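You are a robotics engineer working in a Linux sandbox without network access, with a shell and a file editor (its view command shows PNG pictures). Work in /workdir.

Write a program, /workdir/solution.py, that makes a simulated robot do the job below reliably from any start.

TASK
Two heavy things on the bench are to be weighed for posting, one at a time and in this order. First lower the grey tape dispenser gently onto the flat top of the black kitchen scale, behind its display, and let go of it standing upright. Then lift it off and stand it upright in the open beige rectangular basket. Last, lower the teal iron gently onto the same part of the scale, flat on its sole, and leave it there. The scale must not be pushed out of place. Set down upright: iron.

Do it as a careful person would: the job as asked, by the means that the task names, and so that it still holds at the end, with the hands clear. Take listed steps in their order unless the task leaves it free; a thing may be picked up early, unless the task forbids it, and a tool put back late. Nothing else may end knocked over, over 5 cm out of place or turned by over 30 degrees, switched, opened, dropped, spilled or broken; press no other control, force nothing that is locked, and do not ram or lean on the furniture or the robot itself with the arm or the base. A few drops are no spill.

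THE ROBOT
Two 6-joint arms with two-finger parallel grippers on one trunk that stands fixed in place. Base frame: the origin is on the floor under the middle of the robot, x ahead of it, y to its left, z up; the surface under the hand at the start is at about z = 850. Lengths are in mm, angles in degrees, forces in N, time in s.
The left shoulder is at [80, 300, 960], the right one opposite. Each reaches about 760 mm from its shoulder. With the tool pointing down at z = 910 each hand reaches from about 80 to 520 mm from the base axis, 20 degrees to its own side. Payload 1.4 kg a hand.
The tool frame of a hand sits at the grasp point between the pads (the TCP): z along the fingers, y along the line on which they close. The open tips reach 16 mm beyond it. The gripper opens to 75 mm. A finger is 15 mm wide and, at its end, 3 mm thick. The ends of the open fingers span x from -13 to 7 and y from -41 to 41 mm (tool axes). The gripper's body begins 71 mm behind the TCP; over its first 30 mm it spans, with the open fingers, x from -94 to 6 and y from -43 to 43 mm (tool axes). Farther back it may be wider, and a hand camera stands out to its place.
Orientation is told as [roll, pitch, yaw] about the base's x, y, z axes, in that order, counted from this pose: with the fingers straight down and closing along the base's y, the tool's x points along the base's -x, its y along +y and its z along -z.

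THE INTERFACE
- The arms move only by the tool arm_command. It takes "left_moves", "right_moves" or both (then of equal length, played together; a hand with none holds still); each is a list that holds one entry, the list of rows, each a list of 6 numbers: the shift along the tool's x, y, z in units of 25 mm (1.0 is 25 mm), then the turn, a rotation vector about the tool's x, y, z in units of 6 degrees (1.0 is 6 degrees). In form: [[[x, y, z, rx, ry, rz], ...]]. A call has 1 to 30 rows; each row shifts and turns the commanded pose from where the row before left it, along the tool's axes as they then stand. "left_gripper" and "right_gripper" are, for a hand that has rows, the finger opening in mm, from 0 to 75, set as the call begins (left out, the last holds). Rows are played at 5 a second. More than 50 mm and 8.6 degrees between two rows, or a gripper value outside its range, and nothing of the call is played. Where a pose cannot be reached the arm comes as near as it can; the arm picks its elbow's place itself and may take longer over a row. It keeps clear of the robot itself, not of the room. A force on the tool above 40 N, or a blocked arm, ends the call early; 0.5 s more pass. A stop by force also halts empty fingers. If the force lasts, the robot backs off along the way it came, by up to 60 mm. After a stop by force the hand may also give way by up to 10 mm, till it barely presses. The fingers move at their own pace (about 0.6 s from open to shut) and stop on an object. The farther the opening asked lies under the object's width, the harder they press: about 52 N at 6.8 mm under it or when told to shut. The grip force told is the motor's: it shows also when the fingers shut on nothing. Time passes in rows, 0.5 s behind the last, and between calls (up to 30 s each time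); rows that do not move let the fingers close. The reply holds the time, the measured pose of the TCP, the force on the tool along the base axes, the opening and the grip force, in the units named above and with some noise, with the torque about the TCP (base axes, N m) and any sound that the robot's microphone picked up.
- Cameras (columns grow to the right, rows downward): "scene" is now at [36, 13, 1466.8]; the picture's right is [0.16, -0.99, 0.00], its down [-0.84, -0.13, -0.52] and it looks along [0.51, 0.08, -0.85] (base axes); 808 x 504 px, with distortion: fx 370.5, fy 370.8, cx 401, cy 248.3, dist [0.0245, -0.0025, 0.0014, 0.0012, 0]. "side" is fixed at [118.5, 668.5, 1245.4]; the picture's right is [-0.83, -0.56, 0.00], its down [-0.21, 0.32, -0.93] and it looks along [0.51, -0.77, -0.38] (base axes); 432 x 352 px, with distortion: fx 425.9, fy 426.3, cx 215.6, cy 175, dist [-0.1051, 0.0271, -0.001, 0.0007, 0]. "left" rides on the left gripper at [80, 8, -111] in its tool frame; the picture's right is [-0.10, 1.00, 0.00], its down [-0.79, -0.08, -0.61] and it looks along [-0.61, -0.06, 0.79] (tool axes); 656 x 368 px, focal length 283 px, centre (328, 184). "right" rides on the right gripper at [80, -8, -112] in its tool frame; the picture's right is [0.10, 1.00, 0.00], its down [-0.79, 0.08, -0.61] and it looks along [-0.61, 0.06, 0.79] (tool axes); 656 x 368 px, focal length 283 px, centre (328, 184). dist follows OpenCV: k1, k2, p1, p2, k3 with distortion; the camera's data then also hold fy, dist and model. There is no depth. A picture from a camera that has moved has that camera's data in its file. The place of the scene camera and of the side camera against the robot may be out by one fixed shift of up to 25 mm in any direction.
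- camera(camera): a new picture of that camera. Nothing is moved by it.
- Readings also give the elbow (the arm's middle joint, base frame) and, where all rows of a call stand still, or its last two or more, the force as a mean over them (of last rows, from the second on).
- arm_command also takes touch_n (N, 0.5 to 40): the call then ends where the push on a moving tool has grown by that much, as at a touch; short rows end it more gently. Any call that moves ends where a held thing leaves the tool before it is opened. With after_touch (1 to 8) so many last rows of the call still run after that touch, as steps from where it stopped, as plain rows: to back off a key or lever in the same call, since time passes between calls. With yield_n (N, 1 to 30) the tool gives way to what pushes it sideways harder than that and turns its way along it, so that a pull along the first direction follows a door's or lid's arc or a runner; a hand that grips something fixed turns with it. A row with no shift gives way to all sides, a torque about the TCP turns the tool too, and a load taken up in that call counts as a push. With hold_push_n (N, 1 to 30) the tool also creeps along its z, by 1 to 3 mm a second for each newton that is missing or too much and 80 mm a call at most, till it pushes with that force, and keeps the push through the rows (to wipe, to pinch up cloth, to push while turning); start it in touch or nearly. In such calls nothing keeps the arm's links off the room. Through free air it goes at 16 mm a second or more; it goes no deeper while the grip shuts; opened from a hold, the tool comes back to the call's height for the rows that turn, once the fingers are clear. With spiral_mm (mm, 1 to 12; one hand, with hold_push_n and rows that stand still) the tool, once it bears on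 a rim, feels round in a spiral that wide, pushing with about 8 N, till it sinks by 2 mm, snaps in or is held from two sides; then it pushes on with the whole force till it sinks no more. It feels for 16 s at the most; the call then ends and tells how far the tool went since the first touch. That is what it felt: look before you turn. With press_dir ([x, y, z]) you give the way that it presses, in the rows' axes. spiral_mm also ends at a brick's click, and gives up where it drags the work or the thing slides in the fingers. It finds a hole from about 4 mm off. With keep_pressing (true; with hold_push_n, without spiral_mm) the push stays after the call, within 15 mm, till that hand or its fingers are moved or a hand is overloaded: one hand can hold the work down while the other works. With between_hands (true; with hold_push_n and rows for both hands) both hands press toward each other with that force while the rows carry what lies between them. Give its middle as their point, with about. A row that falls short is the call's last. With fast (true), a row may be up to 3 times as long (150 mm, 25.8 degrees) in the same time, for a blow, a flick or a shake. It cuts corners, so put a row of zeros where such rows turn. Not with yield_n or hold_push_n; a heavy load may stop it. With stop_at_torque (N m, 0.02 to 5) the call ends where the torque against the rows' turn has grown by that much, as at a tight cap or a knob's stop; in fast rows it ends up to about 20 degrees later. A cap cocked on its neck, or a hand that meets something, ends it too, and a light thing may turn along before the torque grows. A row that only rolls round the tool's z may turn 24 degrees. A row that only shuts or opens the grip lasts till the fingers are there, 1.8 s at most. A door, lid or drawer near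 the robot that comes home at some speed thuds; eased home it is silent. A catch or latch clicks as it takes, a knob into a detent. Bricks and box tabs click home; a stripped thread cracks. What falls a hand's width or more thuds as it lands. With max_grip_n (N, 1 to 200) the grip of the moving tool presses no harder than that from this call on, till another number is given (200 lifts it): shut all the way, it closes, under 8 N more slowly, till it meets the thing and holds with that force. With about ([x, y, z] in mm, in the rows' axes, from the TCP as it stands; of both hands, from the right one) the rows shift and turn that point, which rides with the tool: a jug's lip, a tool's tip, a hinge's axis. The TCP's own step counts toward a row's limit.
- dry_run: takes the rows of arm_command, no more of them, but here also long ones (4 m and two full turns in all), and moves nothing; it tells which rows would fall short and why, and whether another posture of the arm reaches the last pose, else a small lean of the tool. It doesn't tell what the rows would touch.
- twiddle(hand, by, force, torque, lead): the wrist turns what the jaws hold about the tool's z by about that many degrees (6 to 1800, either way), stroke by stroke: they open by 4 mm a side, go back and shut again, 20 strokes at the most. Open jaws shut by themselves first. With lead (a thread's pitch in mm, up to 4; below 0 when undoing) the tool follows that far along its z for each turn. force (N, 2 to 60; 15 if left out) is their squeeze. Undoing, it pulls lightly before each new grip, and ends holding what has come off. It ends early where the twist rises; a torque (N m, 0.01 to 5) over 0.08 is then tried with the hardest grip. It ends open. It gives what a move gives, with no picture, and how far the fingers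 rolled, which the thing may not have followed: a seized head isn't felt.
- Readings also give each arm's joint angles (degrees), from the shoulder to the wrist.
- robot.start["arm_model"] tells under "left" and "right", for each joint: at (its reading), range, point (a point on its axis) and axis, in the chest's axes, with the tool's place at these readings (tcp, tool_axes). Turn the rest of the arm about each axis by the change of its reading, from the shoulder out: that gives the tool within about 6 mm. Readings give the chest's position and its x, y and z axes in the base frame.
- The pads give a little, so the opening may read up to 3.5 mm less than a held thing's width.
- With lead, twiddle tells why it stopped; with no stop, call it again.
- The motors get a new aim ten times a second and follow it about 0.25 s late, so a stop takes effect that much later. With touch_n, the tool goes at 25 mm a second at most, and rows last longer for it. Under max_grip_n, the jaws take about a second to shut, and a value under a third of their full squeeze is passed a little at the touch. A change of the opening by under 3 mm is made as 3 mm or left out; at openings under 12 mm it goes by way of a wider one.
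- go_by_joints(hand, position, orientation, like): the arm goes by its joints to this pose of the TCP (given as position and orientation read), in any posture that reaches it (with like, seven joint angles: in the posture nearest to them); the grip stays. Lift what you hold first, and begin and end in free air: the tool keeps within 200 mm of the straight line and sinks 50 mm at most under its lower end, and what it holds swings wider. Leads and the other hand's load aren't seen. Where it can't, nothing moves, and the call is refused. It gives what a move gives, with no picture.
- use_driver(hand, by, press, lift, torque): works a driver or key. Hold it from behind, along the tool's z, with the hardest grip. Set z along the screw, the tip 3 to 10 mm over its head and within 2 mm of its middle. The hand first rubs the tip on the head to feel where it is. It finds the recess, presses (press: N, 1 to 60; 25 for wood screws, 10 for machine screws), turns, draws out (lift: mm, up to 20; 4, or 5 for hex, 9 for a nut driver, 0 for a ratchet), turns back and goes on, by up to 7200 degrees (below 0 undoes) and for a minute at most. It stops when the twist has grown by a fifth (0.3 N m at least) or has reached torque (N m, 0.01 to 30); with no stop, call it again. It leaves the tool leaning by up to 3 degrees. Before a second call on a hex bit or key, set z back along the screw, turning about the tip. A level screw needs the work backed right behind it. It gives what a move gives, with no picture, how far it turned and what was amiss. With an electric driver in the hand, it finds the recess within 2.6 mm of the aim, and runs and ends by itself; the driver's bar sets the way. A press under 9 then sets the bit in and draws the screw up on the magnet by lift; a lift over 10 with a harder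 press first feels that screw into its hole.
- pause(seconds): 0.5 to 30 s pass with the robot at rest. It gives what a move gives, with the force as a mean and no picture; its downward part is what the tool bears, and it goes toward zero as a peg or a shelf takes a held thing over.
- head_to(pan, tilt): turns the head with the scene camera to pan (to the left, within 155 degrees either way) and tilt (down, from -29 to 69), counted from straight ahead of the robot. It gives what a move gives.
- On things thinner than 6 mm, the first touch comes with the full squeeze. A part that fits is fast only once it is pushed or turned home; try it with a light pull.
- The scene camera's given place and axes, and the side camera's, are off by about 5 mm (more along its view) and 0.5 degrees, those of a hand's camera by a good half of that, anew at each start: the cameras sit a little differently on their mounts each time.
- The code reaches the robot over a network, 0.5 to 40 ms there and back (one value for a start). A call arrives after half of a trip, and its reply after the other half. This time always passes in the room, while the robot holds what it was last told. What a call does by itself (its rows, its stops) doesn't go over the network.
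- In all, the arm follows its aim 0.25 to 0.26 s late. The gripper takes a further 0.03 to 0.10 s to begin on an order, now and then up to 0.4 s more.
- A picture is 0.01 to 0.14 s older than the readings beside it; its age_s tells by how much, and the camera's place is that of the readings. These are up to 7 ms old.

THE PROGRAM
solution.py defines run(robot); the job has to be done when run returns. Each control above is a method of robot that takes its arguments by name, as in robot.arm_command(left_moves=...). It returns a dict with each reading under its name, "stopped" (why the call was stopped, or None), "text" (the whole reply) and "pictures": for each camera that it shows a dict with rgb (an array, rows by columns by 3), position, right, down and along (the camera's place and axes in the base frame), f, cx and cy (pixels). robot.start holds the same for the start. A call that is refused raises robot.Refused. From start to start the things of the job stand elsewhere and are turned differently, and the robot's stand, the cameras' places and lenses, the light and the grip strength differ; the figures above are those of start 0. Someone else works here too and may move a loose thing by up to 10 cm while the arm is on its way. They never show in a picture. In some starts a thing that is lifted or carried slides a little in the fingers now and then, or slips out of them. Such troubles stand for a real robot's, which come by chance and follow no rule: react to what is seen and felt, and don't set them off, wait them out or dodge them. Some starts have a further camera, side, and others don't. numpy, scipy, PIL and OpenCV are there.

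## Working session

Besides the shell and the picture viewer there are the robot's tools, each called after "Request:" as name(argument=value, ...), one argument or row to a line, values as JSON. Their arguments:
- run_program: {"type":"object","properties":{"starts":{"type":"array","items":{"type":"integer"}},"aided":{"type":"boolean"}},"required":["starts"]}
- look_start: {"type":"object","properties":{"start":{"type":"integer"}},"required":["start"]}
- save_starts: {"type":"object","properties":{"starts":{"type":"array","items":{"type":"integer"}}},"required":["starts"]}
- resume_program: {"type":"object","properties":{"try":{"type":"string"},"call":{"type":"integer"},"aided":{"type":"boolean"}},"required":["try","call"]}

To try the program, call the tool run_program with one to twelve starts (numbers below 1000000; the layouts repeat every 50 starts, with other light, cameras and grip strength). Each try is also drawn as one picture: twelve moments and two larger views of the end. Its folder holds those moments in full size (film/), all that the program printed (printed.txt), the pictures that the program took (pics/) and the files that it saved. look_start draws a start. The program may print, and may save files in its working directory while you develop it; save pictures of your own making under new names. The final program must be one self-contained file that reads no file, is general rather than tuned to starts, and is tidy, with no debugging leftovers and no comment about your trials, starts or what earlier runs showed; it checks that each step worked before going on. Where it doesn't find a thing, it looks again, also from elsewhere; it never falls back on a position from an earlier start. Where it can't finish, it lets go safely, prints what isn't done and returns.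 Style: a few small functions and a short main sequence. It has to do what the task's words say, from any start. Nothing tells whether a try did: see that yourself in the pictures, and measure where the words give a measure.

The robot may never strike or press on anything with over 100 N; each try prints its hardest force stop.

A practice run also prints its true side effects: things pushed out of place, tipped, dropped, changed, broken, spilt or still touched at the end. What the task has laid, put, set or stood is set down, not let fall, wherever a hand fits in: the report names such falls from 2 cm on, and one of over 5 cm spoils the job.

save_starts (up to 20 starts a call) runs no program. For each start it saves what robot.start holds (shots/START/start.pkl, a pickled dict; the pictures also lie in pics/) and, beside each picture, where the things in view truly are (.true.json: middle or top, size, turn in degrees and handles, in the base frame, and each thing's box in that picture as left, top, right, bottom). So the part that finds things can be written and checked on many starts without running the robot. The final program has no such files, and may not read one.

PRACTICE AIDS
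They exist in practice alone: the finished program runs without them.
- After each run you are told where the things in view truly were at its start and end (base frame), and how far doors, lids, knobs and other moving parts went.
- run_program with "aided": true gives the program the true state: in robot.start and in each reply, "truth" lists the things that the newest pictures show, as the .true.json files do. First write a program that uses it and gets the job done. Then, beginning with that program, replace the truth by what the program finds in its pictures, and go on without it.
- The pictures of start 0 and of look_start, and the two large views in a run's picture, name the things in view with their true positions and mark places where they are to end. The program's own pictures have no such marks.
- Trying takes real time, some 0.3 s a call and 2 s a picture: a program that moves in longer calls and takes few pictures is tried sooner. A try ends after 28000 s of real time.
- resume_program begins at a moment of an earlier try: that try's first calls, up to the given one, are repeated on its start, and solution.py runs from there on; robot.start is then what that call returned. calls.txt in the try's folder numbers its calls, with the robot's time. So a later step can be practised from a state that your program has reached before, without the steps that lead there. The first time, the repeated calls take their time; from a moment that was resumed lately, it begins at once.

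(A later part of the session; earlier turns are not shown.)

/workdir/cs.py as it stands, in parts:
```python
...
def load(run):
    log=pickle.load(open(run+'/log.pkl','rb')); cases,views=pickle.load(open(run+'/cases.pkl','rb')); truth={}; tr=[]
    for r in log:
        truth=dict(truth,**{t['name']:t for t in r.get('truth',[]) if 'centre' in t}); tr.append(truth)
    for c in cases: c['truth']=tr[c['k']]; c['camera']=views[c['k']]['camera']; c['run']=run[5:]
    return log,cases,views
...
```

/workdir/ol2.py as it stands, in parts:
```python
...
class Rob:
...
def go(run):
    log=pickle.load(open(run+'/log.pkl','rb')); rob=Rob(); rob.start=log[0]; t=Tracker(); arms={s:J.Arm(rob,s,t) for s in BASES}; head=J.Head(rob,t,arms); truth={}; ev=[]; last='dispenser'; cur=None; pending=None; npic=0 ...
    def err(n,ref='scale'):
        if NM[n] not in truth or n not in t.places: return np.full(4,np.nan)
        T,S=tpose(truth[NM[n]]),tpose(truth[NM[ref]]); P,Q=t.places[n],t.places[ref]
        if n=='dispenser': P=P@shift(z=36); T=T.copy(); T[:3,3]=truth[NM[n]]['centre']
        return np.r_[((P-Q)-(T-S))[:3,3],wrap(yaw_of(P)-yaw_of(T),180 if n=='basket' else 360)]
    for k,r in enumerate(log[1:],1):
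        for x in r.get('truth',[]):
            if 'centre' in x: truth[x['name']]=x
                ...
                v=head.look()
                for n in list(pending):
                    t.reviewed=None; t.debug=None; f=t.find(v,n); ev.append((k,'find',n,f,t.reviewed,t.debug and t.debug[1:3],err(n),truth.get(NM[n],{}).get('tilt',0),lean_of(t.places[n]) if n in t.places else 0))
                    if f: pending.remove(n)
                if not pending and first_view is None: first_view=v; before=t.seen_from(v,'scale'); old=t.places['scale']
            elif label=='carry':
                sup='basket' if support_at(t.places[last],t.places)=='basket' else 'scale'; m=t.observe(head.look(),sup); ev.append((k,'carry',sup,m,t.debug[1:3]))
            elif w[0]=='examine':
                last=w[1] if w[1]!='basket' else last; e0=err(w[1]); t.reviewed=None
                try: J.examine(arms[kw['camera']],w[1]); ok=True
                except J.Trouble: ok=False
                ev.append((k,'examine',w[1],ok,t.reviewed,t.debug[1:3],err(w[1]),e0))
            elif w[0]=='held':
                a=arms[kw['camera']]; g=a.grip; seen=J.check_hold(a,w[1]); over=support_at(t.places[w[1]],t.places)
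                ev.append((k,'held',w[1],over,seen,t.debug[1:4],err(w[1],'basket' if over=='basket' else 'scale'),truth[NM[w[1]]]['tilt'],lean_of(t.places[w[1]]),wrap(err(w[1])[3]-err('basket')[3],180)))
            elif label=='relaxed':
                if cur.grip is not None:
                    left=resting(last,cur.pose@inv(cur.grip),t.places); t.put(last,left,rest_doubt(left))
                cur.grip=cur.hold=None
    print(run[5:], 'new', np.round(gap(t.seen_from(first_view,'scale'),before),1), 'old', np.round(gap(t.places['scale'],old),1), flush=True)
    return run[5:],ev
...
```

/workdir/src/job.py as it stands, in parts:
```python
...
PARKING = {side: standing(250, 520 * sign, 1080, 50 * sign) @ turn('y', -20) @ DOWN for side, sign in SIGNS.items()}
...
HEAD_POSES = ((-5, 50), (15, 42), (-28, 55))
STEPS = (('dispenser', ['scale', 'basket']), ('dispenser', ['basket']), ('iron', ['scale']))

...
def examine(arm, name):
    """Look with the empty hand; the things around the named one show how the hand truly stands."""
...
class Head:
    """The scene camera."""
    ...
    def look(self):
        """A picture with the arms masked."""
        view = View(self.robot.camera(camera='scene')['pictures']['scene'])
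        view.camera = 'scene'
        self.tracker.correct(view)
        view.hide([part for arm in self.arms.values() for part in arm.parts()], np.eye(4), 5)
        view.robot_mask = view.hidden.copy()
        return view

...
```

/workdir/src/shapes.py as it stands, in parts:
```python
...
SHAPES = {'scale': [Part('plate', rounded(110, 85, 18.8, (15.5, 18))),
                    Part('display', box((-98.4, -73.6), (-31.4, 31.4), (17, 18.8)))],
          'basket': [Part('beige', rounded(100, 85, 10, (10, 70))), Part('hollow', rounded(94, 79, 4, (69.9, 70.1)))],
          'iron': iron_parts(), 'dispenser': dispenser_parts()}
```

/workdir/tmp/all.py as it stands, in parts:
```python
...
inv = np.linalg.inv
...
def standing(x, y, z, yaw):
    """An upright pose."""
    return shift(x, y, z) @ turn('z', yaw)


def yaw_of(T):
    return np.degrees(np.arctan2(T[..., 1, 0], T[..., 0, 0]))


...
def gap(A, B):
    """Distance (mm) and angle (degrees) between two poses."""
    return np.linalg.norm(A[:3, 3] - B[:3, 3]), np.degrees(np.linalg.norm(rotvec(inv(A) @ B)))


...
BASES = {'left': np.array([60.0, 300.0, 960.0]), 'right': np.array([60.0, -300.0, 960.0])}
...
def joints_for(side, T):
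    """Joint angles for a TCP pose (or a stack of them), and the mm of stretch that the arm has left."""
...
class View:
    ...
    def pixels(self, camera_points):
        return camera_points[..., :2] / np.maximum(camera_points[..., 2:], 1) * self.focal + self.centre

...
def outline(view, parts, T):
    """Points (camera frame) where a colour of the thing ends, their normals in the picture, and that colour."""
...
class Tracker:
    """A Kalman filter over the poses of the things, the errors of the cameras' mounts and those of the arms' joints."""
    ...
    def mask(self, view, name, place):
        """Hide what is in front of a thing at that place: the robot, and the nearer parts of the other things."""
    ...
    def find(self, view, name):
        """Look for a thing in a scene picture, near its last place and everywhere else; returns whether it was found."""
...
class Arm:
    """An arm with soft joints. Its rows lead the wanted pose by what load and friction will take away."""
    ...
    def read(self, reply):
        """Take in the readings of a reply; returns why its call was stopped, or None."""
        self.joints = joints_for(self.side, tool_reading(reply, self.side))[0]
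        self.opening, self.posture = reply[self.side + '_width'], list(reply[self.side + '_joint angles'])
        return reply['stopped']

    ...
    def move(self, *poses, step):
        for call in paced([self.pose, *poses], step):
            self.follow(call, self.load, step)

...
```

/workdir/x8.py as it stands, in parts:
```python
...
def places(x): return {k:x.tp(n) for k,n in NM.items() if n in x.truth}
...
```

```bash
cd /workdir && cat src/see.py
```

```text
from plan import *
# ---------------------------------------------------------------- seeing

# log(red/green), log(green/blue) and log brightness against those of the bench top; then their spreads
COLOURS = {'wood': (0, 0, 0, .04, .09, .45), 'shade': (.05, .1, -.8, .07, .2, .4),
           'beige': (-.09, -.13, -.05, .035, .075, .4), 'tape': (-.2, -.11, .1, .045, .09, .4),
           'olive': (-.15, .12, -.15, .04, .11, .4), 'grey': (-.28, -.52, -.2, .06, .09, .33),
           'black': (-.24, -.48, -1.35, .11, .22, .33), 'white': (-.27, -.5, .5, .06, .08, .25),
           'teal': (-.65, -.5, 0, .14, .08, .4), 'deep': (-1.6, -.55, -.7, .35, .12, .5),
           'yellow': (-.12, .95, 0, .08, .35, .4), 'pink': (.35, -.8, .3, .15, .15, .4)}


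def colour_chances(log, close_up, woods):
    """For each colour of a part, a map of the chance that a pixel shows it; `woods` gathers the bench's colour as seen."""
    hue = np.dstack([log[..., 0] - log[..., 1], log[..., 1] - log[..., 2], log.mean(2)])
    wood = (np.abs(hue[..., 0] - .33) < .17) & (np.abs(hue[..., 1] - .65) < .33) & (hue[..., 2] > 3.9)
    woods.append(np.median(hue[wood], 0) if wood.mean() > .03 else np.float32([.28, .5, 4.7]))
    hue -= np.r_[np.median(woods, 0)[:2], woods[-1][2]]
    like = {name: (1 + (((hue - np.float32(c[:3])) / np.float32(c[3:])) ** 2).sum(2) / 6) ** -4.5 / float(np.prod(c[3:])) ** .5
            for name, c in COLOURS.items()}
    total = sum(like.values())
    p = {name: value / total for name, value in like.items()}
    darker = expit((cv2.GaussianBlur(hue[..., 2], (0, 0), 3 if close_up else 2) - hue[..., 2]) / .03)
    return dict(p, display=p['white'] + p['grey'] + p['teal'], plate=p['black'] + close_up * p['grey'],
                grey=p['grey'] + p['white'] + .8 * close_up * p['black'], handle=p['grey'] + p['white'],
                tape=p['tape'] + p['olive'], beige=p['beige'] + p['tape'], finger=expit(-5 * (hue[..., 2] + .75)),
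                hollow=darker * sum(p[name] for name in ('beige', 'tape', 'olive', 'shade', 'wood')))


class View:
    """An undistorted picture with its camera's pose; `hidden` marks pixels that tell nothing."""

    def __init__(self, picture, woods=None):
        self.focal = np.array([picture['f'], picture.get('fy', picture['f'])], float)
        self.centre = np.array([picture['cx'], picture['cy']], float)
        self.rgb = np.ascontiguousarray(picture['rgb'])
        if 'dist' in picture:
            matrix = np.vstack([np.c_[np.diag(self.focal), self.centre], [0, 0, 1]])
            self.rgb = cv2.undistort(self.rgb, matrix, np.array(picture['dist'], float))
        axes = np.array([picture['right'], picture['down'], picture['along']]).T
        self.told = self.pose = frame(picture['position'], Rotation.from_matrix(axes).as_rotvec())
        self.log = np.log(cv2.GaussianBlur(self.rgb.astype(np.float32), (0, 0), 0.7) + 6)
        self.chance = colour_chances(self.log, 'dist' not in picture, [] if woods is None else woods)
        self.hidden = np.zeros(self.rgb.shape[:2], np.uint8)

    def pixels(self, camera_points):
        return camera_points[..., :2] / np.maximum(camera_points[..., 2:], 1) * self.focal + self.centre

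    def project(self, points):
        return self.pixels(apply(inv(self.pose), points))

    def rays(self, pixels):
        return np.c_[(pixels - self.centre) / self.focal, np.ones(len(pixels))]

    def hide(self, parts, T, margin):
        for part in parts:
            points = apply(inv(self.pose) @ T, part.points)
            if points[:, 2].max() > 8:
                hull = cv2.convexHull(self.pixels(points).clip(-9999, 9999).astype(np.int32))
                cv2.fillConvexPoly(self.hidden, hull, 1)
                cv2.polylines(self.hidden, [hull], True, 1, 2 * margin)


def sample(image, pixels, outside=0):
    u, v = (pixels[..., i].astype(np.float32) for i in (0, 1))
    return cv2.remap(image, u, v, cv2.INTER_LINEAR, borderValue=outside)


def depths(view, parts, T, pixels):
    """How far behind each pixel each of the parts lies; a last row stands for the background."""
    camera = inv(T) @ view.pose
    rays = view.rays(pixels) @ camera[:3, :3].T
    rows = []
    for part in parts:
        slope = rays @ part.planes[:, :3].T
        t = -(part.planes @ camera[:, 3]) / np.where(slope == 0, 1e-9, slope)
        enter, leave = np.where(slope < 0, t, 0).max(1), np.where(slope >= 0, t, np.inf).min(1)
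        rows.append(np.where((enter < leave) & (enter > 0), enter, np.inf))
    return np.array([*rows, np.full(len(rays), 1e6)])


def outline(view, parts, T):
    """Points (camera frame) where a colour of the thing ends, their normals in the picture, and that colour."""
    points, normals, owner = [np.zeros((0, 3))], [np.zeros((0, 2))], [np.zeros(0, int)]
    for i, part in enumerate(parts):
        corners = apply(inv(view.pose) @ T, part.points)
        if corners[:, 2].min() < 8:
            continue
        a = corners[cv2.convexHull(view.pixels(corners).astype(np.float32), returnPoints=False)[:, 0]]
        b = np.roll(a, -1, 0)
        side = view.pixels(b) - view.pixels(a)
        length = np.linalg.norm(side, axis=1) + 1e-9
        ends = np.r_[0, np.cumsum(length)]
        along = np.arange(1.2, ends[-1], 2.5)
        k = np.searchsorted(ends, along) - 1
        t = ((along - ends[k]) / length[k])[:, None]
        t = t * a[k, 2:] / (t * a[k, 2:] + (1 - t) * b[k, 2:])
        points.append(a[k] * (1 - t) + b[k] * t)
        normals.append((side / length[:, None])[k, ::-1] * [1, -1])
        owner.append(np.full(len(k), i))
    points, normals, owner = map(np.concatenate, (points, normals, owner))
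    pixels = view.pixels(points)
    keep = ((pixels > 3) & (pixels < np.array(view.hidden.shape[::-1]) - 4)).all(1)
    keep[keep] = view.hidden[tuple(pixels[keep, ::-1].round().astype(int).T)] == 0
    points, normals, owner, pixels = points[keep], normals[keep], owner[keep], pixels[keep]
    colours = np.array([part.colour for part in parts] + [''])
    keep = depths(view, parts, T, pixels - .5 * normals).argmin(0) == owner
    keep &= colours[depths(view, parts, T, pixels + .8 * normals).argmin(0)] != colours[owner]
    return points[keep], normals[keep], colours[owner[keep]]


def seek_edges(view, points, normals, colours, reach):
    """For each outline point the offset (pixels) to where its colour is seen to end, and a weight; then the share that match."""
    steps = np.arange(-2.5 * reach - 3, 2.5 * reach + 3.01, .5)
    pixels = view.pixels(points)[:, None] + steps[:, None] * normals[:, None]
    profile = np.zeros(pixels.shape[:2], np.float32)
    for colour in set(colours):
        profile[colours == colour] = sample(view.chance[colour], pixels[colours == colour])
    taps = np.arange(-6, 7)
    kernel = -np.sign(taps) * (1 - np.abs(taps) / (taps[-1] + 1.5))
    kernel /= kernel.clip(0).sum()
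    drop = ndimage.correlate1d(profile, kernel, axis=1, mode='nearest').clip(0)
    inside = ndimage.correlate1d(profile, kernel.clip(0), axis=1, mode='nearest')
    change = np.linalg.norm(ndimage.correlate1d(sample(view.log, pixels), kernel, axis=1, mode='nearest'), axis=2)
    like = evidence = np.maximum(drop, .8 * inside * change / (change + .25)) ** 4 * (sample(view.hidden, pixels, 1) == 0)
    if reach < 2:
        contrast = np.linalg.norm(np.gradient(sample(view.rgb.astype(np.float32), pixels), axis=1), axis=2)
        like = np.sqrt(like * like.max(1, keepdims=True)) * (contrast / (contrast.max(1, keepdims=True) + 2)) ** 4
    like = like * np.exp(-.5 * (steps / reach) ** 2)
    peak = like * (np.abs(steps - steps[like.argmax(1), None]) < 2.1)
    near = evidence[:, np.abs(steps) < 1.6].max(1)
    return (peak * steps).sum(1) / (peak.sum(1) + 1e-9), like.max(1) / (like.max(1) + .03), float(np.mean(near / (near + .03)))


def fit(view, parts, T, doubt, start=None):
    """Move the pose T, whose covariance is `doubt`, till the outline lies on the seen edges.

    Returns the pose, its covariance, the share of the outline that matches, and the number of outline points."""
    change = np.zeros(6) if start is None else offset(start, T)
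    reach = None
    while True:
        found = displaced(T, change)
        points, normals, colours = outline(view, parts, found)
        if len(points) < 12:
            return found, doubt, 0.0, len(points)
        scaled = normals * view.focal / points[:, 2:]
        push = np.c_[scaled, -(scaled * points[:, :2]).sum(1) / points[:, 2]] @ view.pose[:3, :3].T
        J = np.c_[push, np.cross(apply(view.pose, points) - found[:3, 3], push)]
        reach = .7 * reach if reach else np.clip(1.5 * np.sqrt((J @ doubt * J).sum(1).mean()), 3, 20 if start is None else 6)
        offsets, weights, matched = seek_edges(view, points, normals, colours, max(reach, 1.5))
        step = np.zeros(6)
        for _ in range(6):
            w = weights / (1 + ((offsets - J @ step) / (.6 * max(reach, 1.5))) ** 2) / (1.5 * max(reach, 2)) ** 2
            left = inv(J.T @ (J * w[:, None]) + inv(doubt))
            step = left @ (J.T @ (w * offsets) - inv(doubt) @ change)
        change = change + step
        if reach < 1.2:
            return displaced(T, change), left, matched, len(points)


def slide(view, parts, T, radius, stiff_height=1e4):
    """Slide the thing over its level by up to `radius` mm to where its colours fit best.

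    Returns that pose, and the pixels that speak for it less those against it as a share of its area."""
    corners = apply(T, np.concatenate([part.points for part in parts]))
    middle = corners.mean(0)
    depth = apply(inv(view.pose), [middle])[0, 2]
    size = np.array(view.hidden.shape[::-1])
    low, high = (f(view.project(corners), 0).clip(-size // 4, size + size // 4) for f in (np.min, np.max))
    if depth < 30 or (high - low).min() < 4:
        return T, 0.0
    stride = max(1.0, np.sqrt((high - low).prod()) / 36)
    low, high = low - 4 * stride, high + 4 * stride
    extra = int(min(radius * view.focal[0] / depth, size[1]) / stride)
    cells = np.mgrid[-extra:(high - low)[1] // stride + 1 + extra, -extra:(high - low)[0] // stride + 1 + extra]
    pixels = low + stride * np.dstack(cells[::-1])
    inner = pixels[extra:pixels.shape[0] - extra, extra:pixels.shape[1] - extra]
    colours = np.array([part.colour.replace('hollow', 'beige') for part in parts] + [''])
    shown = colours[depths(view, parts, T, inner.reshape(-1, 2)).argmin(0)].reshape(inner.shape[:2])
    chance = {colour: sample(view.chance[colour], pixels) for colour in set(colours) - {'', 'handle'}}
    own, clear = np.minimum(sum(chance.values()), 1), sample(view.hidden, pixels, 1) == 0
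    votes = sum(cv2.matchTemplate((p + 1.2 * own - 1) * clear, np.float32(shown == colour), cv2.TM_CCORR)
                for colour, p in chance.items())
    around = ndimage.binary_dilation(shown != '', iterations=4) & (shown == '')
    votes -= cv2.matchTemplate(1.5 * own * clear, np.float32(around), cv2.TM_CCORR)
    best = (np.array(np.unravel_index(votes.argmax(), votes.shape))[::-1] - extra) * stride
    ray = view.pose[:3, :3] @ view.rays(view.project([middle]) + best)[0]
    weighted = ray * [1, 1, stiff_height]
    moved = view.pose[:3, 3] + ray * (weighted @ (middle - view.pose[:3, 3])) / (weighted @ ray) - middle
    area = np.float32(np.isin(shown, list(chance)))
    seen = cv2.matchTemplate(np.float32(clear), area, cv2.TM_CCORR).ravel()[votes.argmax()]
    return shift(*moved) @ T, float(votes.max() / max(1, seen, area.sum() / 2))


def likely_places(view, parts, count=4):
    """Places over the bench where the thing's two main colours gather."""
    xs, ys = np.arange(250, 930, 6.0), np.arange(-650, 500, 6.0)
    x, y = grid(xs, ys)
    pixels = view.project(np.c_[x, y, np.full(len(x), BENCH + 30)]).reshape(len(xs), len(ys), 2)
    amount = 1
    for colour in list(dict.fromkeys(part.colour for part in parts if part.colour not in ('handle', 'hollow')))[:2]:
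        chance = ndimage.grey_opening(sample(view.chance[colour], pixels) * (sample(view.hidden, pixels, 1) == 0), 2)
        amount = amount * (ndimage.gaussian_filter(chance, 5) - ndimage.gaussian_filter(chance, 16)).clip(0)
    peaks = np.flatnonzero(amount == ndimage.maximum_filter(amount, 15))
    return [(x[k], y[k]) for k in peaks[np.argsort(-amount.ravel()[peaks])][:count]]


def rate(view, parts, T, doubt):
    """Fit a thing near T; returns the pose, and a score from its outline and its colours."""
    T, _, matched, count = fit(view, parts, T, doubt)
    return T, (matched + slide(view, parts, T, 0)[1] / 4) * min(1, count / 60)


def rest_doubt(T):
    """Covariance of a pose at rest that is only roughly known."""
    return spread((5, 5, 3), (3, 3, 8)) if lean_of(T) > 2 else spread((5, 5, .1), (.1, .1, 8))


def search(view, name, places):
    """Look for a thing all over the bench; returns the pose that fits best."""
    parts, results = SHAPES[name], []
    spots = likely_places(view, parts)
    for heading in range(0, 360, 40):
        guesses = [standing(x, y, BENCH + 6, heading + more) for x, y in spots for more in (0, 10, 20, 30)]
        T, _ = max((slide(view, parts, T, 50) for T in guesses), key=lambda found: found[1])
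        for height in (0, RIM) if support_at(T, places) == 'basket' else (0,):
            rest = slide(view, parts, resting(name, shift(z=height) @ T, places), 25 + height / 2)[0]
            results.append(rate(view, parts, rest, rest_doubt(rest)))
    return max(results, key=lambda found: found[1])[0]


def grain(view, blur):
    """The direction of the edge at each pixel, as a vector at twice its angle that is about 1 long on a clear edge."""
    v, u = np.gradient(cv2.GaussianBlur(view.log, (0, 0), 1), axis=(0, 1))
    field = np.dstack([(u * u - v * v).sum(2), (2 * u * v).sum(2)]) / ((u * u + v * v).sum(2, keepdims=True) + .015 ** 2)
    return cv2.GaussianBlur(field, (0, 0), blur)


class Hold:
    """Follows a thing's slide between the pads, by the edges that it showed in the hand's camera when it was gripped."""

    SEARCHES = ((4, np.arange(-8, 9, 2), np.arange(0, 46, 1.5), np.arange(-18, 19, 1.5)), (1.5, *[np.arange(-2, 2.1, .5)] * 3))

    def __init__(self, view, parts, tool, grip, opening):
        field = grain(view, 1)
        pixels = np.argwhere(np.linalg.norm(field, axis=2) > .4)[::5, ::-1]
        depth = depths(view, parts, tool @ inv(grip), pixels).min(0)
        own = np.flatnonzero(depth < depths(view, finger_parts(opening - 4), tool, pixels).min(0))
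        own = own[::len(own) // 500 + 1]
        self.points, self.grain = view.rays(pixels[own]) * depth[own, None], field[tuple(pixels[own, ::-1].T)]
        self.first = self.grip = grip

    def grip_in(self, view, tool):
        """The tool's pose in the thing's frame, as a later picture shows it."""
        mount, down = inv(view.pose) @ tool, -self.first[2, :3] * (1, 0, 1)
        best = np.zeros(3)
        for blur, *steps in self.SEARCHES:
            tries = np.transpose(grid(*steps)) + best
            slides = shift(*(tries[:, :2] @ [np.cross(down, (0, 1, 0)), down]).T) @ turn('y', tries[:, 2])
            seen = sample(grain(view, blur), view.pixels(apply(mount @ slides @ inv(mount), self.points)))
            likeness = (seen * self.grain).sum((1, 2)) / (self.grain ** 2).sum()
            scores = likeness - np.linalg.norm(tries * (2.5, 1, 1.5), axis=1) / 700
            best = tries[scores.argmax()]
        self.debug = (scores.max(), len(self.points), best, 0)  # DEBUG
        if scores.max() > .3:
            self.grip = self.first @ inv(slides[scores.argmax()])
        return self.grip
```

```bash
cd /workdir && cat > d3.py <<'E'
# replay the pictures of a final-build run (surveys and the looks at the iron) through the present perception
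import sys; sys.path.insert(0,'src')
import json, glob, cv2, pickle, numpy as np
import job as J
from job import *
np.set_printoptions(precision=1, suppress=True, linewidth=150)
J.note=lambda *a,**k:None
def pic(f):
    d=json.load(open(f[:-4]+'.json')); d['rgb']=cv2.imread(f)[...,::-1].copy(); return d
class Rob:
    def camera(s,camera): return {'pictures':{camera:s.cur}}
run='runs/056_start477356'; rob=Rob(); rob.start=pickle.load(open('shots/477356/start.pkl','rb'))
t=Tracker(); arms={s:Arm(rob,s,t) for s in BASES}; head=Head(rob,t,arms)
for a in arms.values(): a.joints=joints_for(a.side,PARKING[a.side])[0]
ims=[]
for k in (10,128,130,133,141,143,146,154,156,159,167,169,172,179,181,183):
    f=glob.glob(f'{run}/pics/{k:03d}_*.png')[0]; rob.cur=pic(f)
    if 'scene' in f:
        arms['right'].joints=joints_for('right',PARKING['right'])[0]
        v=head.look()
        for n in ['scale','basket','iron','dispenser'] if k<=128 else ['scale','basket','iron']: t.find(v,n)
        print(k,'survey',t.places['iron'][:3,3],round(yaw_of(t.places['iron']),1))
    else:
        try: examine(arms['right'],'iron'); ok=True
        except Trouble: ok=False
        n,m,c,ch,x,found=t.debug; print(k,ok,'m %.2f n %d x %.1f'%(m,c,x),ch[:3],np.degrees(ch[3:]),t.places['iron'][:3,3])
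        v=arms['right'].look(); t.mask(v,'iron',found); p,nr,col=outline(v,SHAPES['iron'],found); im=cv2.resize(v.rgb[:200,230:430,::-1],None,fx=2.2,fy=2.2)
        for q,cc in zip(v.pixels(p),col): cv2.circle(im,(int((q[0]-230+.5)*2.2),int((q[1]+.5)*2.2)),1,{'handle':(0,0,255),'teal':(0,255,0)}.get(cc,(255,0,0)),-1)
        ims.append(im)
cv2.imwrite('tmp/m.png',np.vstack([np.hstack(ims[:4]),np.hstack(ims[6:10])]))
E
python d3.py; grep -n -A14 "def iron" src/shapes.py
```

```text
10 survey [ 629.1 -222.   850. ] 1.8
128 survey [ 628.3 -221.7  850. ] 1.9
      review ('iron', np.float64(0.33), np.float64(0.33), np.False_, array([0., 0.]))
130 True m 0.36 n 217 x 1.5 [-6.4 -7.6  1.5] [ 0.  -0.3  0.5] [ 621.2 -228.   850. ]
      review ('iron', np.float64(0.26), np.float64(0.39), np.False_, array([29.,  1.]))
133 False m 0.32 n 262 x 1.8 [ 1.1 -1.3 -3.1] [ 0.5 -0.1  0.4] [ 621.4 -227.7  850. ]
141 survey [ 621.6 -227.3  850. ] 2.0
      review ('iron', np.float64(0.43), np.float64(0.43), np.False_, array([0., 0.]))
143 True m 0.42 n 224 x 0.3 [-1.4 -0.7  0. ] [-0.  -0.2  0.4] [ 620.3 -227.7  850. ]
      review ('iron', np.float64(0.27), np.float64(0.33), np.False_, array([34.,  4.]))
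146 False m 0.34 n 260 x 1.9 [-0.1 -1.2 -3.1] [ 0.4 -0.1  0.3] [ 620.4 -227.6  850. ]
154 survey [ 620.8 -227.4  850. ] 2.1
      review ('iron', np.float64(0.42), np.float64(0.42), np.False_, array([0., 0.]))
156 True m 0.42 n 225 x 0.3 [-0.4  0.3 -0.5] [-0.1 -0.2  0.4] [ 620.  -227.4  850. ]
      review ('iron', np.float64(0.25), np.float64(0.35), np.False_, array([34.,  4.]))
159 False m 0.32 n 254 x 1.9 [ 1.  -0.9 -3.5] [0.5 0.1 0.2] [ 620.  -227.3  850. ]
167 survey [ 620.5 -227.3  850. ] 2.1
      review ('iron', np.float64(0.4), np.float64(0.4), np.False_, array([0., 0.]))
169 True m 0.41 n 222 x 0.3 [-0.5  0.3 -0.4] [-0.1 -0.2  0.4] [ 619.7 -227.2  850. ]
      review ('iron', np.float64(0.26), np.float64(0.33), np.False_, array([35.,  4.]))
172 False m 0.35 n 263 x 1.8 [ 0.  -1.3 -3. ] [ 0.4 -0.1  0.3] [ 619.8 -227.1  850. ]
179 survey [ 620.3 -227.2  850. ] 2.0
      review ('iron', np.float64(0.52), np.float64(0.52), np.False_, array([0., 0.]))
181 True m 0.47 n 241 x 0.4 [ 2.6  0.5 -1.2] [-0.  -0.2  0.6] [ 621.1 -227.2  850. ]
      review ('iron', np.float64(0.38), np.float64(0.38), np.False_, array([0., 0.]))
183 True m 0.41 n 290 x 1.2 [ 0.3 -1.5 -2.4] [ 0.3  0.2 -0. ] [ 620.5 -227.8  850. ]
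52:def iron_parts():
53-    """Origin under its middle, x toward the heel."""
54-    skirt = [(-143, 1, 11), (-110, 16, 11), (-70, 30, 11), (-20, 42, 11), (40, 52, 11), (90, 57, 11), (139, 58, 11)]
55-    back = [(-125, 2, 46), (-105, 5, 60), (-67, 9, 74), (-20, 17, 76), (40, 33, 70), (90, 36, 69), (139, 45, 62)]
56-    handle = [(-80, 0, 50), (-59, 0, 116), (-40, 0, 129), (87, 0, 129), (120, 0, 108), (127, 0, 50)]
57-    knobs = [(15, 0, 20, (74, 82)), (-39, 8, 5.5, (138, 148.5)), (-39, -8, 5.5, (138, 148.5))]
58-    return ([Part('teal', [(x, s * y, z) for x, y, z in skirt + back for s in (1, -1)])]
59-            + [Part('handle', ball(a, 16) + ball(b, 16)) for a, b in zip(handle, handle[1:])]
60-            + [Part('deep', [(*p, z) for p in disc(x, y, r, 14) for z in zs]) for x, y, r, zs in knobs])
61-
62-
63-def finger_parts(opening):
64-    """Both fingers and the rail that they run on, in tool axes."""
65-    h = opening / 2
66-    finger = [(7, h, 16), (-11, h, 12), (7, h + 3, 16), (-11, h + 3, 12), (7, h, -71), (-50, h, -71), (-50, h + 23, -71),
```

View /workdir/tmp/m.png

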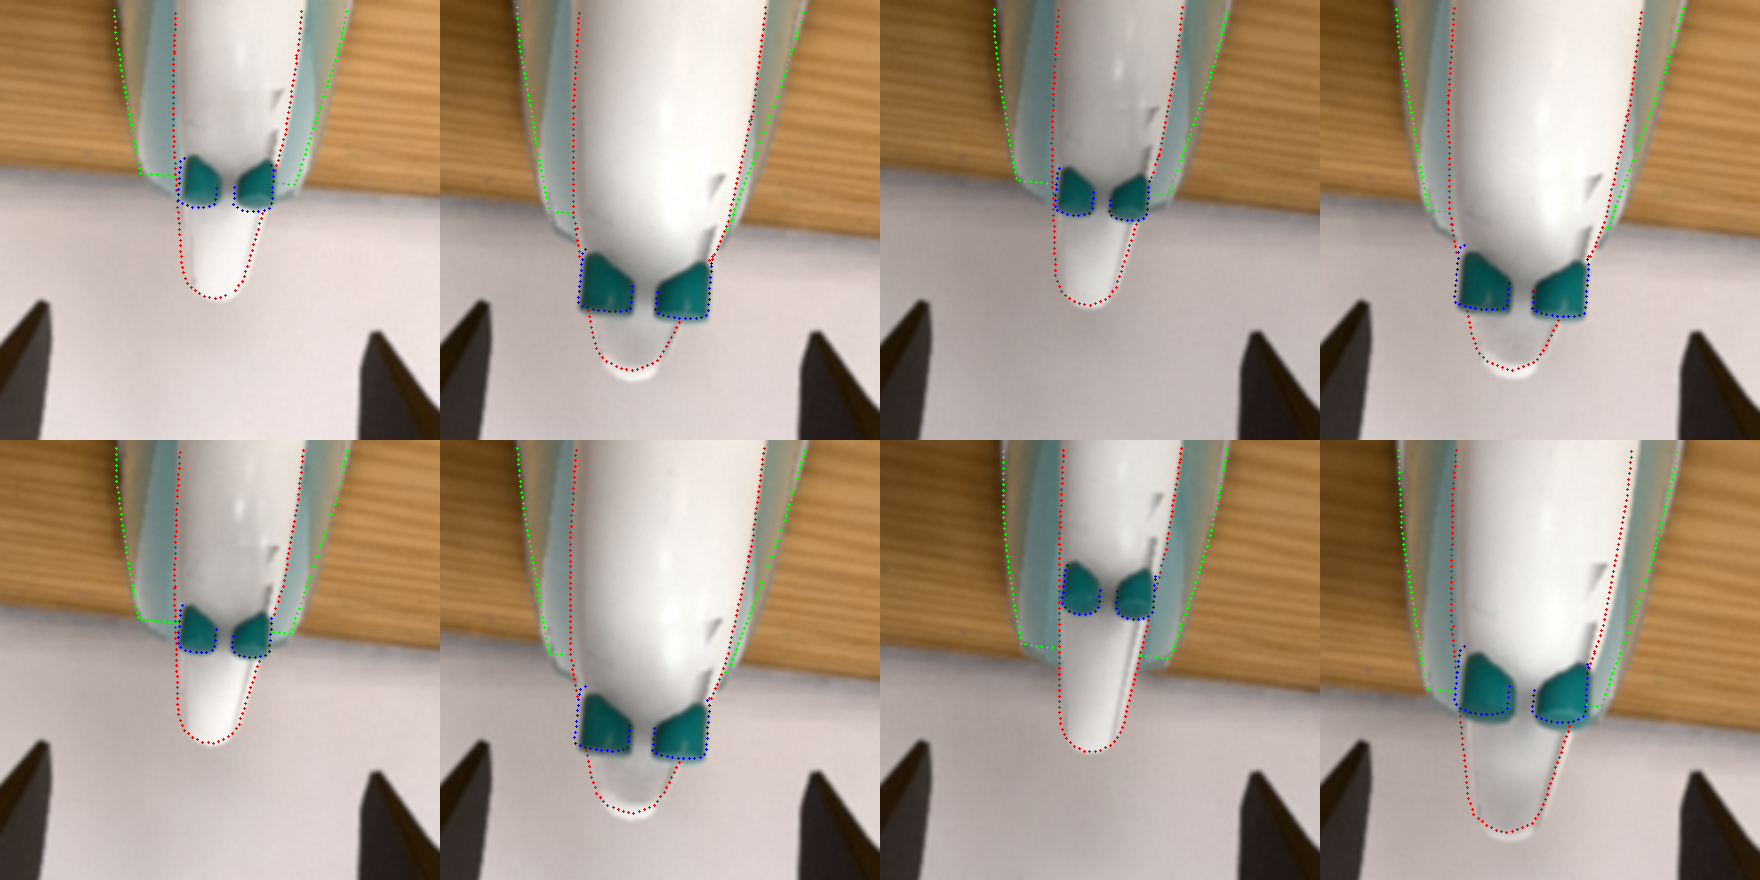

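```bash
cd /workdir && ls runs/*/log.pkl | sed 's/runs.//; s/_start.*//' | uniq -c | tr '\n' ' '; python - <<'E'
s=open('ol2.py').read()
s=s.replace("                last=w[1] if w[1]!='basket' else last; e0=err(w[1]); t.reviewed=None\n","""                last=w[1] if w[1]!='basket' else last; e0=err(w[1]); t.reviewed=None
                a=arms[kw['camera']]; cases.append(dict(run=run[5:],k=k,name=w[1],reply=r,t=copy.deepcopy(t),side=a.side,mount=a.mount,opening=a.opening,woods=list(a.woods),e0=e0,truth=copy.deepcopy(truth)))
""").replace("pending=None; npic=0","cases=[]; pending=None; npic=0").replace("import job as J","import job as J, copy")
s=s.replace("    print(run[5:], 'new'","    pickle.dump(cases,open('tmp/ex_'+run[5:]+'.pkl','wb'))\n    0 and print(run[5:], 'new'")
open('ol3.py','w').write(s)
E
(timeout 2400 python ol3.py x 049 044 042 041 040 > tmp/ol3.log 2>&1; tail -3 tmp/ol3.log; ls tmp/ex_* | wc -l)
```

```text
      1 004       6 005       1 006       1 007       1 008       2 009       2 010       2 011       1 012       6 013       6 014       1 015       4 016       1 017       1 018       1 019       3 020       1 021       1 022       1 023       1 024       4 025       1 026       4 027       1 028       4 029       1 030       1 031       1 032       3 033       1 034       1 035       1 036       8 037       9 038       5 040      10 041      11 042       2 044       6 049 
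Still running in the background as job /tmp/bash_jobs.1000/4f010bf039ef (pid 12134).
```

```bash
cd /workdir && tail -4 /tmp/bash_jobs.1000/4f010bf039ef/stdout | cut -c1-200; cat > d4.py <<'E'
# the looks at the iron, with the belief as logged and with the belief displaced (as if the iron had been moved)
import sys; sys.path.insert(0,'src')
from dev import *
import job as J, copy
from multiprocessing import Pool
J.note=J.print=lambda *a,**k:None
class Rob:
    def camera(s,camera): return s.cur
def trial(c,move):
    t=copy.deepcopy(c['t']); a=J.Arm.__new__(J.Arm); a.robot=Rob(); a.robot.cur=c['reply']; a.side=c['side']; a.tracker=t; a.mount=c['mount']; a.opening=c['opening']; a.woods=list(c['woods'])
    if move is not None: t.places['iron']=t.places['iron']@standing(*move[:2],0,move[2])
    t.reviewed=(0,0,0,0)
    try: J.examine(a,'iron'); ok=True
    except J.Trouble: ok=False
    return ok,t.debug[1],t.debug[2],t.debug[4],t.reviewed[1],t.reviewed[2],t.places['iron']
def go(f):
    out=[]; rng=np.random.default_rng(len(f)+sum(map(ord,f)))
    for c in pickle.load(open(f,'rb')):
        if c['name']!='iron': continue
        r=trial(c,None); out.append((c['run'],c['k'],None,r[:6],c['e0']))
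        if not r[0] or np.hypot(*c['e0'][:2])>12: continue
        for i in range(4):
            d=rng.uniform(15,100); ang=rng.uniform(0,6.3) if i<3 else rng.choice([0,np.pi]); mv=(d*np.cos(ang),d*np.sin(ang),rng.uniform(-15,15)*(i%2==0))
            q=trial(c,mv); out.append((c['run'],c['k'],mv,q[:6],np.r_[(inv(r[6])@q[6])[:2,3],gap(r[6],q[6])[1]]))
    return out
if __name__=='__main__':
    with Pool(2) as P: R=sum(P.map(go,sorted(glob.glob('tmp/ex_*.pkl')),1),[])
    pickle.dump(R,open(sys.argv[1],'wb')); print(len(R))
E
time timeout 570 python d4.py tmp/d4a.pkl
```

```text
      1 004       6 005       1 006       1 007       1 008       2 009       2 010       2 011       1 012       6 013       6 014       1 015       4 016       1 017       1 018       1 019       3 
405
real	5m24.258s
user	10m36.876s
sys	0m1.089s
```

```bash
cd /workdir && cat > d5.py <<'E'
import pickle,sys,numpy as np
np.set_printoptions(precision=2, suppress=True, linewidth=170)
R=pickle.load(open(sys.argv[1],'rb'))
G=[r for r in R if r[2] is None]; B=[r for r in R if r[2] is not None]
print('good',len(G),'ok',sum(r[3][0] for r in G)); 
for r in sorted(G,key=lambda r:r[3][1])[:12]: print(r[0],r[1],np.array(r[3],float),np.round(r[4]))
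wrong=[r for r in B if np.hypot(*r[4][:2])>10]
print('moved',len(B),'left wrong',len(wrong),'accepted wrong',sum(r[3][0] for r in wrong))
for r in wrong:
    if r[3][0]: print('ACC',r[0],r[1],np.round(r[2]),np.array(r[3],float),np.round(r[4]))
near=[r for r in wrong if not r[3][0] and .22<r[3][1]<.35 and r[3][3]<30]
print('would newly pass the outline test',len(near))
for r in near[:25]: print(r[0],r[1],np.round(r[2]),np.array(r[3],float),np.round(r[4]))
E
python d5.py tmp/d4a.pkl
```

```text
good 85 ok 80
041_start104 108 [  0.     0.   349.     0.    -0.01   0.06] [69. 10.  0.  0.]
042_start114 117 [  0.     0.   346.     0.    -0.31  -0.26] [ 97. -34.   0.   5.]
042_start112 144 [  0.     0.05 372.     0.6    0.12   0.16] [-47.  52.   0.  -2.]
041_start109 120 [  0.     0.07 294.     1.75  -0.26  -0.05] [-62. -20.   0.   4.]
041_start106 113 [  1.     0.42 269.     1.1    0.4    0.4 ] [2. 0. 0. 0.]
041_start102 108 [  1.     0.43 201.     2.01   0.64   0.64] [ 2. -5.  0.  0.]
040_start67 116 [  1.     0.46 306.     1.53   0.42   0.42] [ 4. -1.  0. -1.]
041_start106 111 [  1.     0.48 221.     1.06   0.5    0.5 ] [2. 0. 0. 0.]
049_start166 122 [  1.     0.5  237.     2.94   0.39   0.46] [ 4. -1.  0. -1.]
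049_start166 124 [  1.     0.51 286.     0.26   0.72   0.72] [ 2. -0.  0. -1.]
041_start105 97 [  1.     0.53 289.     0.71   0.64   0.67] [ 1. -1.  0.  0.]
042_start116 126 [  1.     0.53 232.     3.84   0.56   0.56] [ 3. -2.  0. -1.]
moved 320 left wrong 197 accepted wrong 42
ACC 040_start63 109 [-23.  -2. -10.] [  1.     0.1  291.     1.32   0.58   0.58] [-23.  -2.  10.]
ACC 041_start100 111 [37.  0. -0.] [  1.     0.83 327.     6.88   1.13   1.13] [26.  3.  0.]
ACC 041_start100 113 [-26.  13.   5.] [  1.     0.1  403.     1.05   1.01   1.01] [-26.  12.   5.]
ACC 041_start100 113 [  9. -28.  -8.] [  1.     0.12 442.     2.02   1.05   1.05] [  9. -29.   8.]
ACC 041_start100 113 [-21.   0.   0.] [  1.     0.34 423.     0.8    1.03   1.03] [-21.  -1.   0.]
ACC 041_start101 116 [23.  0. -0.] [  1.     0.65 178.     0.69   0.69   0.69] [21.  0.  0.]
ACC 041_start103 128 [-17.   0.   0.] [  1.     0.61 305.     2.23   0.92   0.92] [-15.   0.   0.]
ACC 041_start105 95 [25. -4.  5.] [  1.     0.54 245.     9.05   0.62   0.62] [21. -4.  4.]
ACC 041_start106 111 [  0. -17.   0.] [  1.     0.47 217.     5.65   0.47   0.47] [  1. -14.   0.]
ACC 041_start107 112 [-12.  13.   0.] [  1.     0.74 282.    16.21   0.87   0.87] [-9.  9.  0.]
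ACC 041_start107 112 [-26.   0.   0.] [  1.     0.73 281.    15.52   0.76   0.93] [-21.  -2.   0.]
ACC 041_start109 118 [-28.   0.  -0.] [  1.     0.42 296.     4.29   0.65   0.73] [-22.   1.   0.]
ACC 041_start109 133 [ -6.  28. -14.] [  1.     0.12 336.     2.2    0.9    0.9 ] [-5. 28. 14.]
ACC 041_start109 133 [25.  6. 10.] [  1.     0.22 325.     2.47   0.73   0.89] [25.  6. 10.]
ACC 042_start103 92 [18. 11.  7.] [  1.     0.16 264.     3.01   0.82   0.94] [18. 11.  7.]
ACC 042_start103 92 [-22.  26.  -2.] [  1.     0.13 272.     1.55   0.93   0.93] [-22.  26.   2.]
ACC 042_start110 104 [-25.  18.  -0.] [  1.     0.25 277.     7.47   0.89   0.89] [-26.  16.   0.]
ACC 042_start110 104 [-27.   0.   0.] [  1.     0.44 281.     2.8    0.69   0.79] [-27.   0.   0.]
ACC 042_start111 103 [17. 28. -1.] [  1.     0.09 258.     0.23   0.84   0.84] [15. 24.  0.]
ACC 042_start111 103 [37.  0. -0.] [  1.     0.4  259.     2.97   0.75   0.88] [35. -0.  0.]
ACC 042_start111 105 [-17.   0.   0.] [  1.     0.41 359.     0.89   0.79   0.81] [-17.  -0.   0.]
ACC 042_start112 157 [-29.  14.  -8.] [  1.     0.36 367.     5.29   1.09   1.11] [-29.  10.   8.]
ACC 042_start114 115 [-29.   0.  -0.] [  1.     0.36 329.     0.66   0.74   0.78] [-25.  -0.   0.]
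ACC 042_start114 127 [-26. -11. -10.] [  1.     0.24 267.     4.73   0.82   0.86] [-22.  -9.  10.]
ACC 042_start114 129 [ 29. -17. -12.] [  1.     0.16 371.     5.14   0.45   0.89] [ 29. -17.  12.]
ACC 042_start115 149 [-26.   0.   0.] [  1.     0.52 251.     4.4    0.63   0.63] [-22.   1.   0.]
ACC 042_start116 126 [ 36. -10.  -0.] [  1.     0.42 230.     8.4    0.02   0.48] [34. -9.  1.]
ACC 042_start116 152 [-8. 19.  3.] [  1.     0.23 250.     1.93   0.64   0.64] [-8. 20.  3.]
ACC 042_start117 111 [-28.   0.  -0.] [  1.     0.53 235.     3.66   0.64   0.64] [-23.   1.   0.]
ACC 042_start117 135 [25.  6. 10.] [  1.     0.33 220.     4.92   0.68   0.68] [25.  4. 10.]
ACC 042_start117 137 [-26.  -3.  -2.] [  1.     0.21 292.     0.68   0.64   0.64] [-27.  -3.   1.]
ACC 044_start23 141 [-23.  -2. -10.] [  1.     0.13 255.     2.76   0.65   0.81] [-24.  -3.  10.]
ACC 044_start25 89 [ 30. -27.   5.] [  1.     0.55 293.    13.25   0.67   0.87] [ 29. -18.   5.]
ACC 049_start123 245 [-33.   0.  -0.] [  1.     0.54 182.     1.01   0.65   0.82] [-31.  -0.   0.]
ACC 049_start166 122 [-16.   0.  -0.] [  1.     0.5  233.     3.13   0.58   0.58] [-11.  -1.   0.]
ACC 049_start173 140 [ -8. -27.   2.] [  1.     0.03 212.     1.48   0.72   0.72] [ -7. -27.   2.]
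ACC 049_start173 140 [  5. -18. -10.] [  1.     0.2  215.     2.58   0.75   0.75] [  6. -18.  10.]
ACC 049_start73 166 [ 19. -12.   0.] [  1.     0.27 191.     7.03   0.84   0.84] [ 19. -13.   0.]
ACC 049_start73 166 [24.  0.  0.] [  1.     0.65 182.     1.97   0.63   0.81] [24. -0.  0.]
ACC 049_start78 103 [-15. -47.   0.] [  1.     0.49 180.     7.54   0.73   0.73] [-15. -35.   0.]
ACC 049_start78 103 [41.  0. -0.] [  1.     0.4  153.     3.44   0.48   0.5 ] [42. -1.  0.]
ACC 049_start78 105 [28.  0. -0.] [  1.     0.33 215.     0.54   0.61   0.63] [28. -0.  0.]
would newly pass the outline test 11
040_start65 135 [ 30. -27.   5.] [  0.     0.22 230.     1.21   0.07   0.11] [ 32. -28.   5.]
040_start65 135 [ 2. 32. -7.] [  0.     0.35 203.     3.65   0.13   0.39] [ 4. 31.  7.]
040_start67 116 [-63.   0.  -0.] [  0.     0.26 210.     0.61   0.     0.42] [-63.  -1.   0.]
041_start102 108 [ 62. -24.  -0.] [  0.     0.29 197.    17.55   0.04   0.08] [ 63. -26.   0.]
041_start106 113 [-26. -11. -10.] [  0.     0.34 269.     1.37   0.26   0.48] [-25. -10.  10.]
042_start114 127 [-34. -30.   0.] [  0.     0.29 276.    12.67   0.02   0.13] [-30. -29.   0.]
042_start116 180 [-75.  28.  -2.] [  0.     0.27 187.     0.76   0.22   0.32] [-75.  30.   4.]
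042_start116 180 [ 1. 37.  0.] [  0.     0.27 268.     4.93  -0.09   0.2 ] [ 1. 37.  2.]
042_start117 111 [ 40. -27.  -0.] [  0.     0.25 239.     8.53   0.29   0.29] [ 42. -26.   0.]
042_start119 108 [-82.  22.   0.] [  0.     0.23 180.     0.16   0.08   0.29] [-81.  22.   0.]
049_start165 141 [-87.   5.  12.] [  0.     0.27 133.     0.83   0.12   0.43] [-86.   5.  13.]
```

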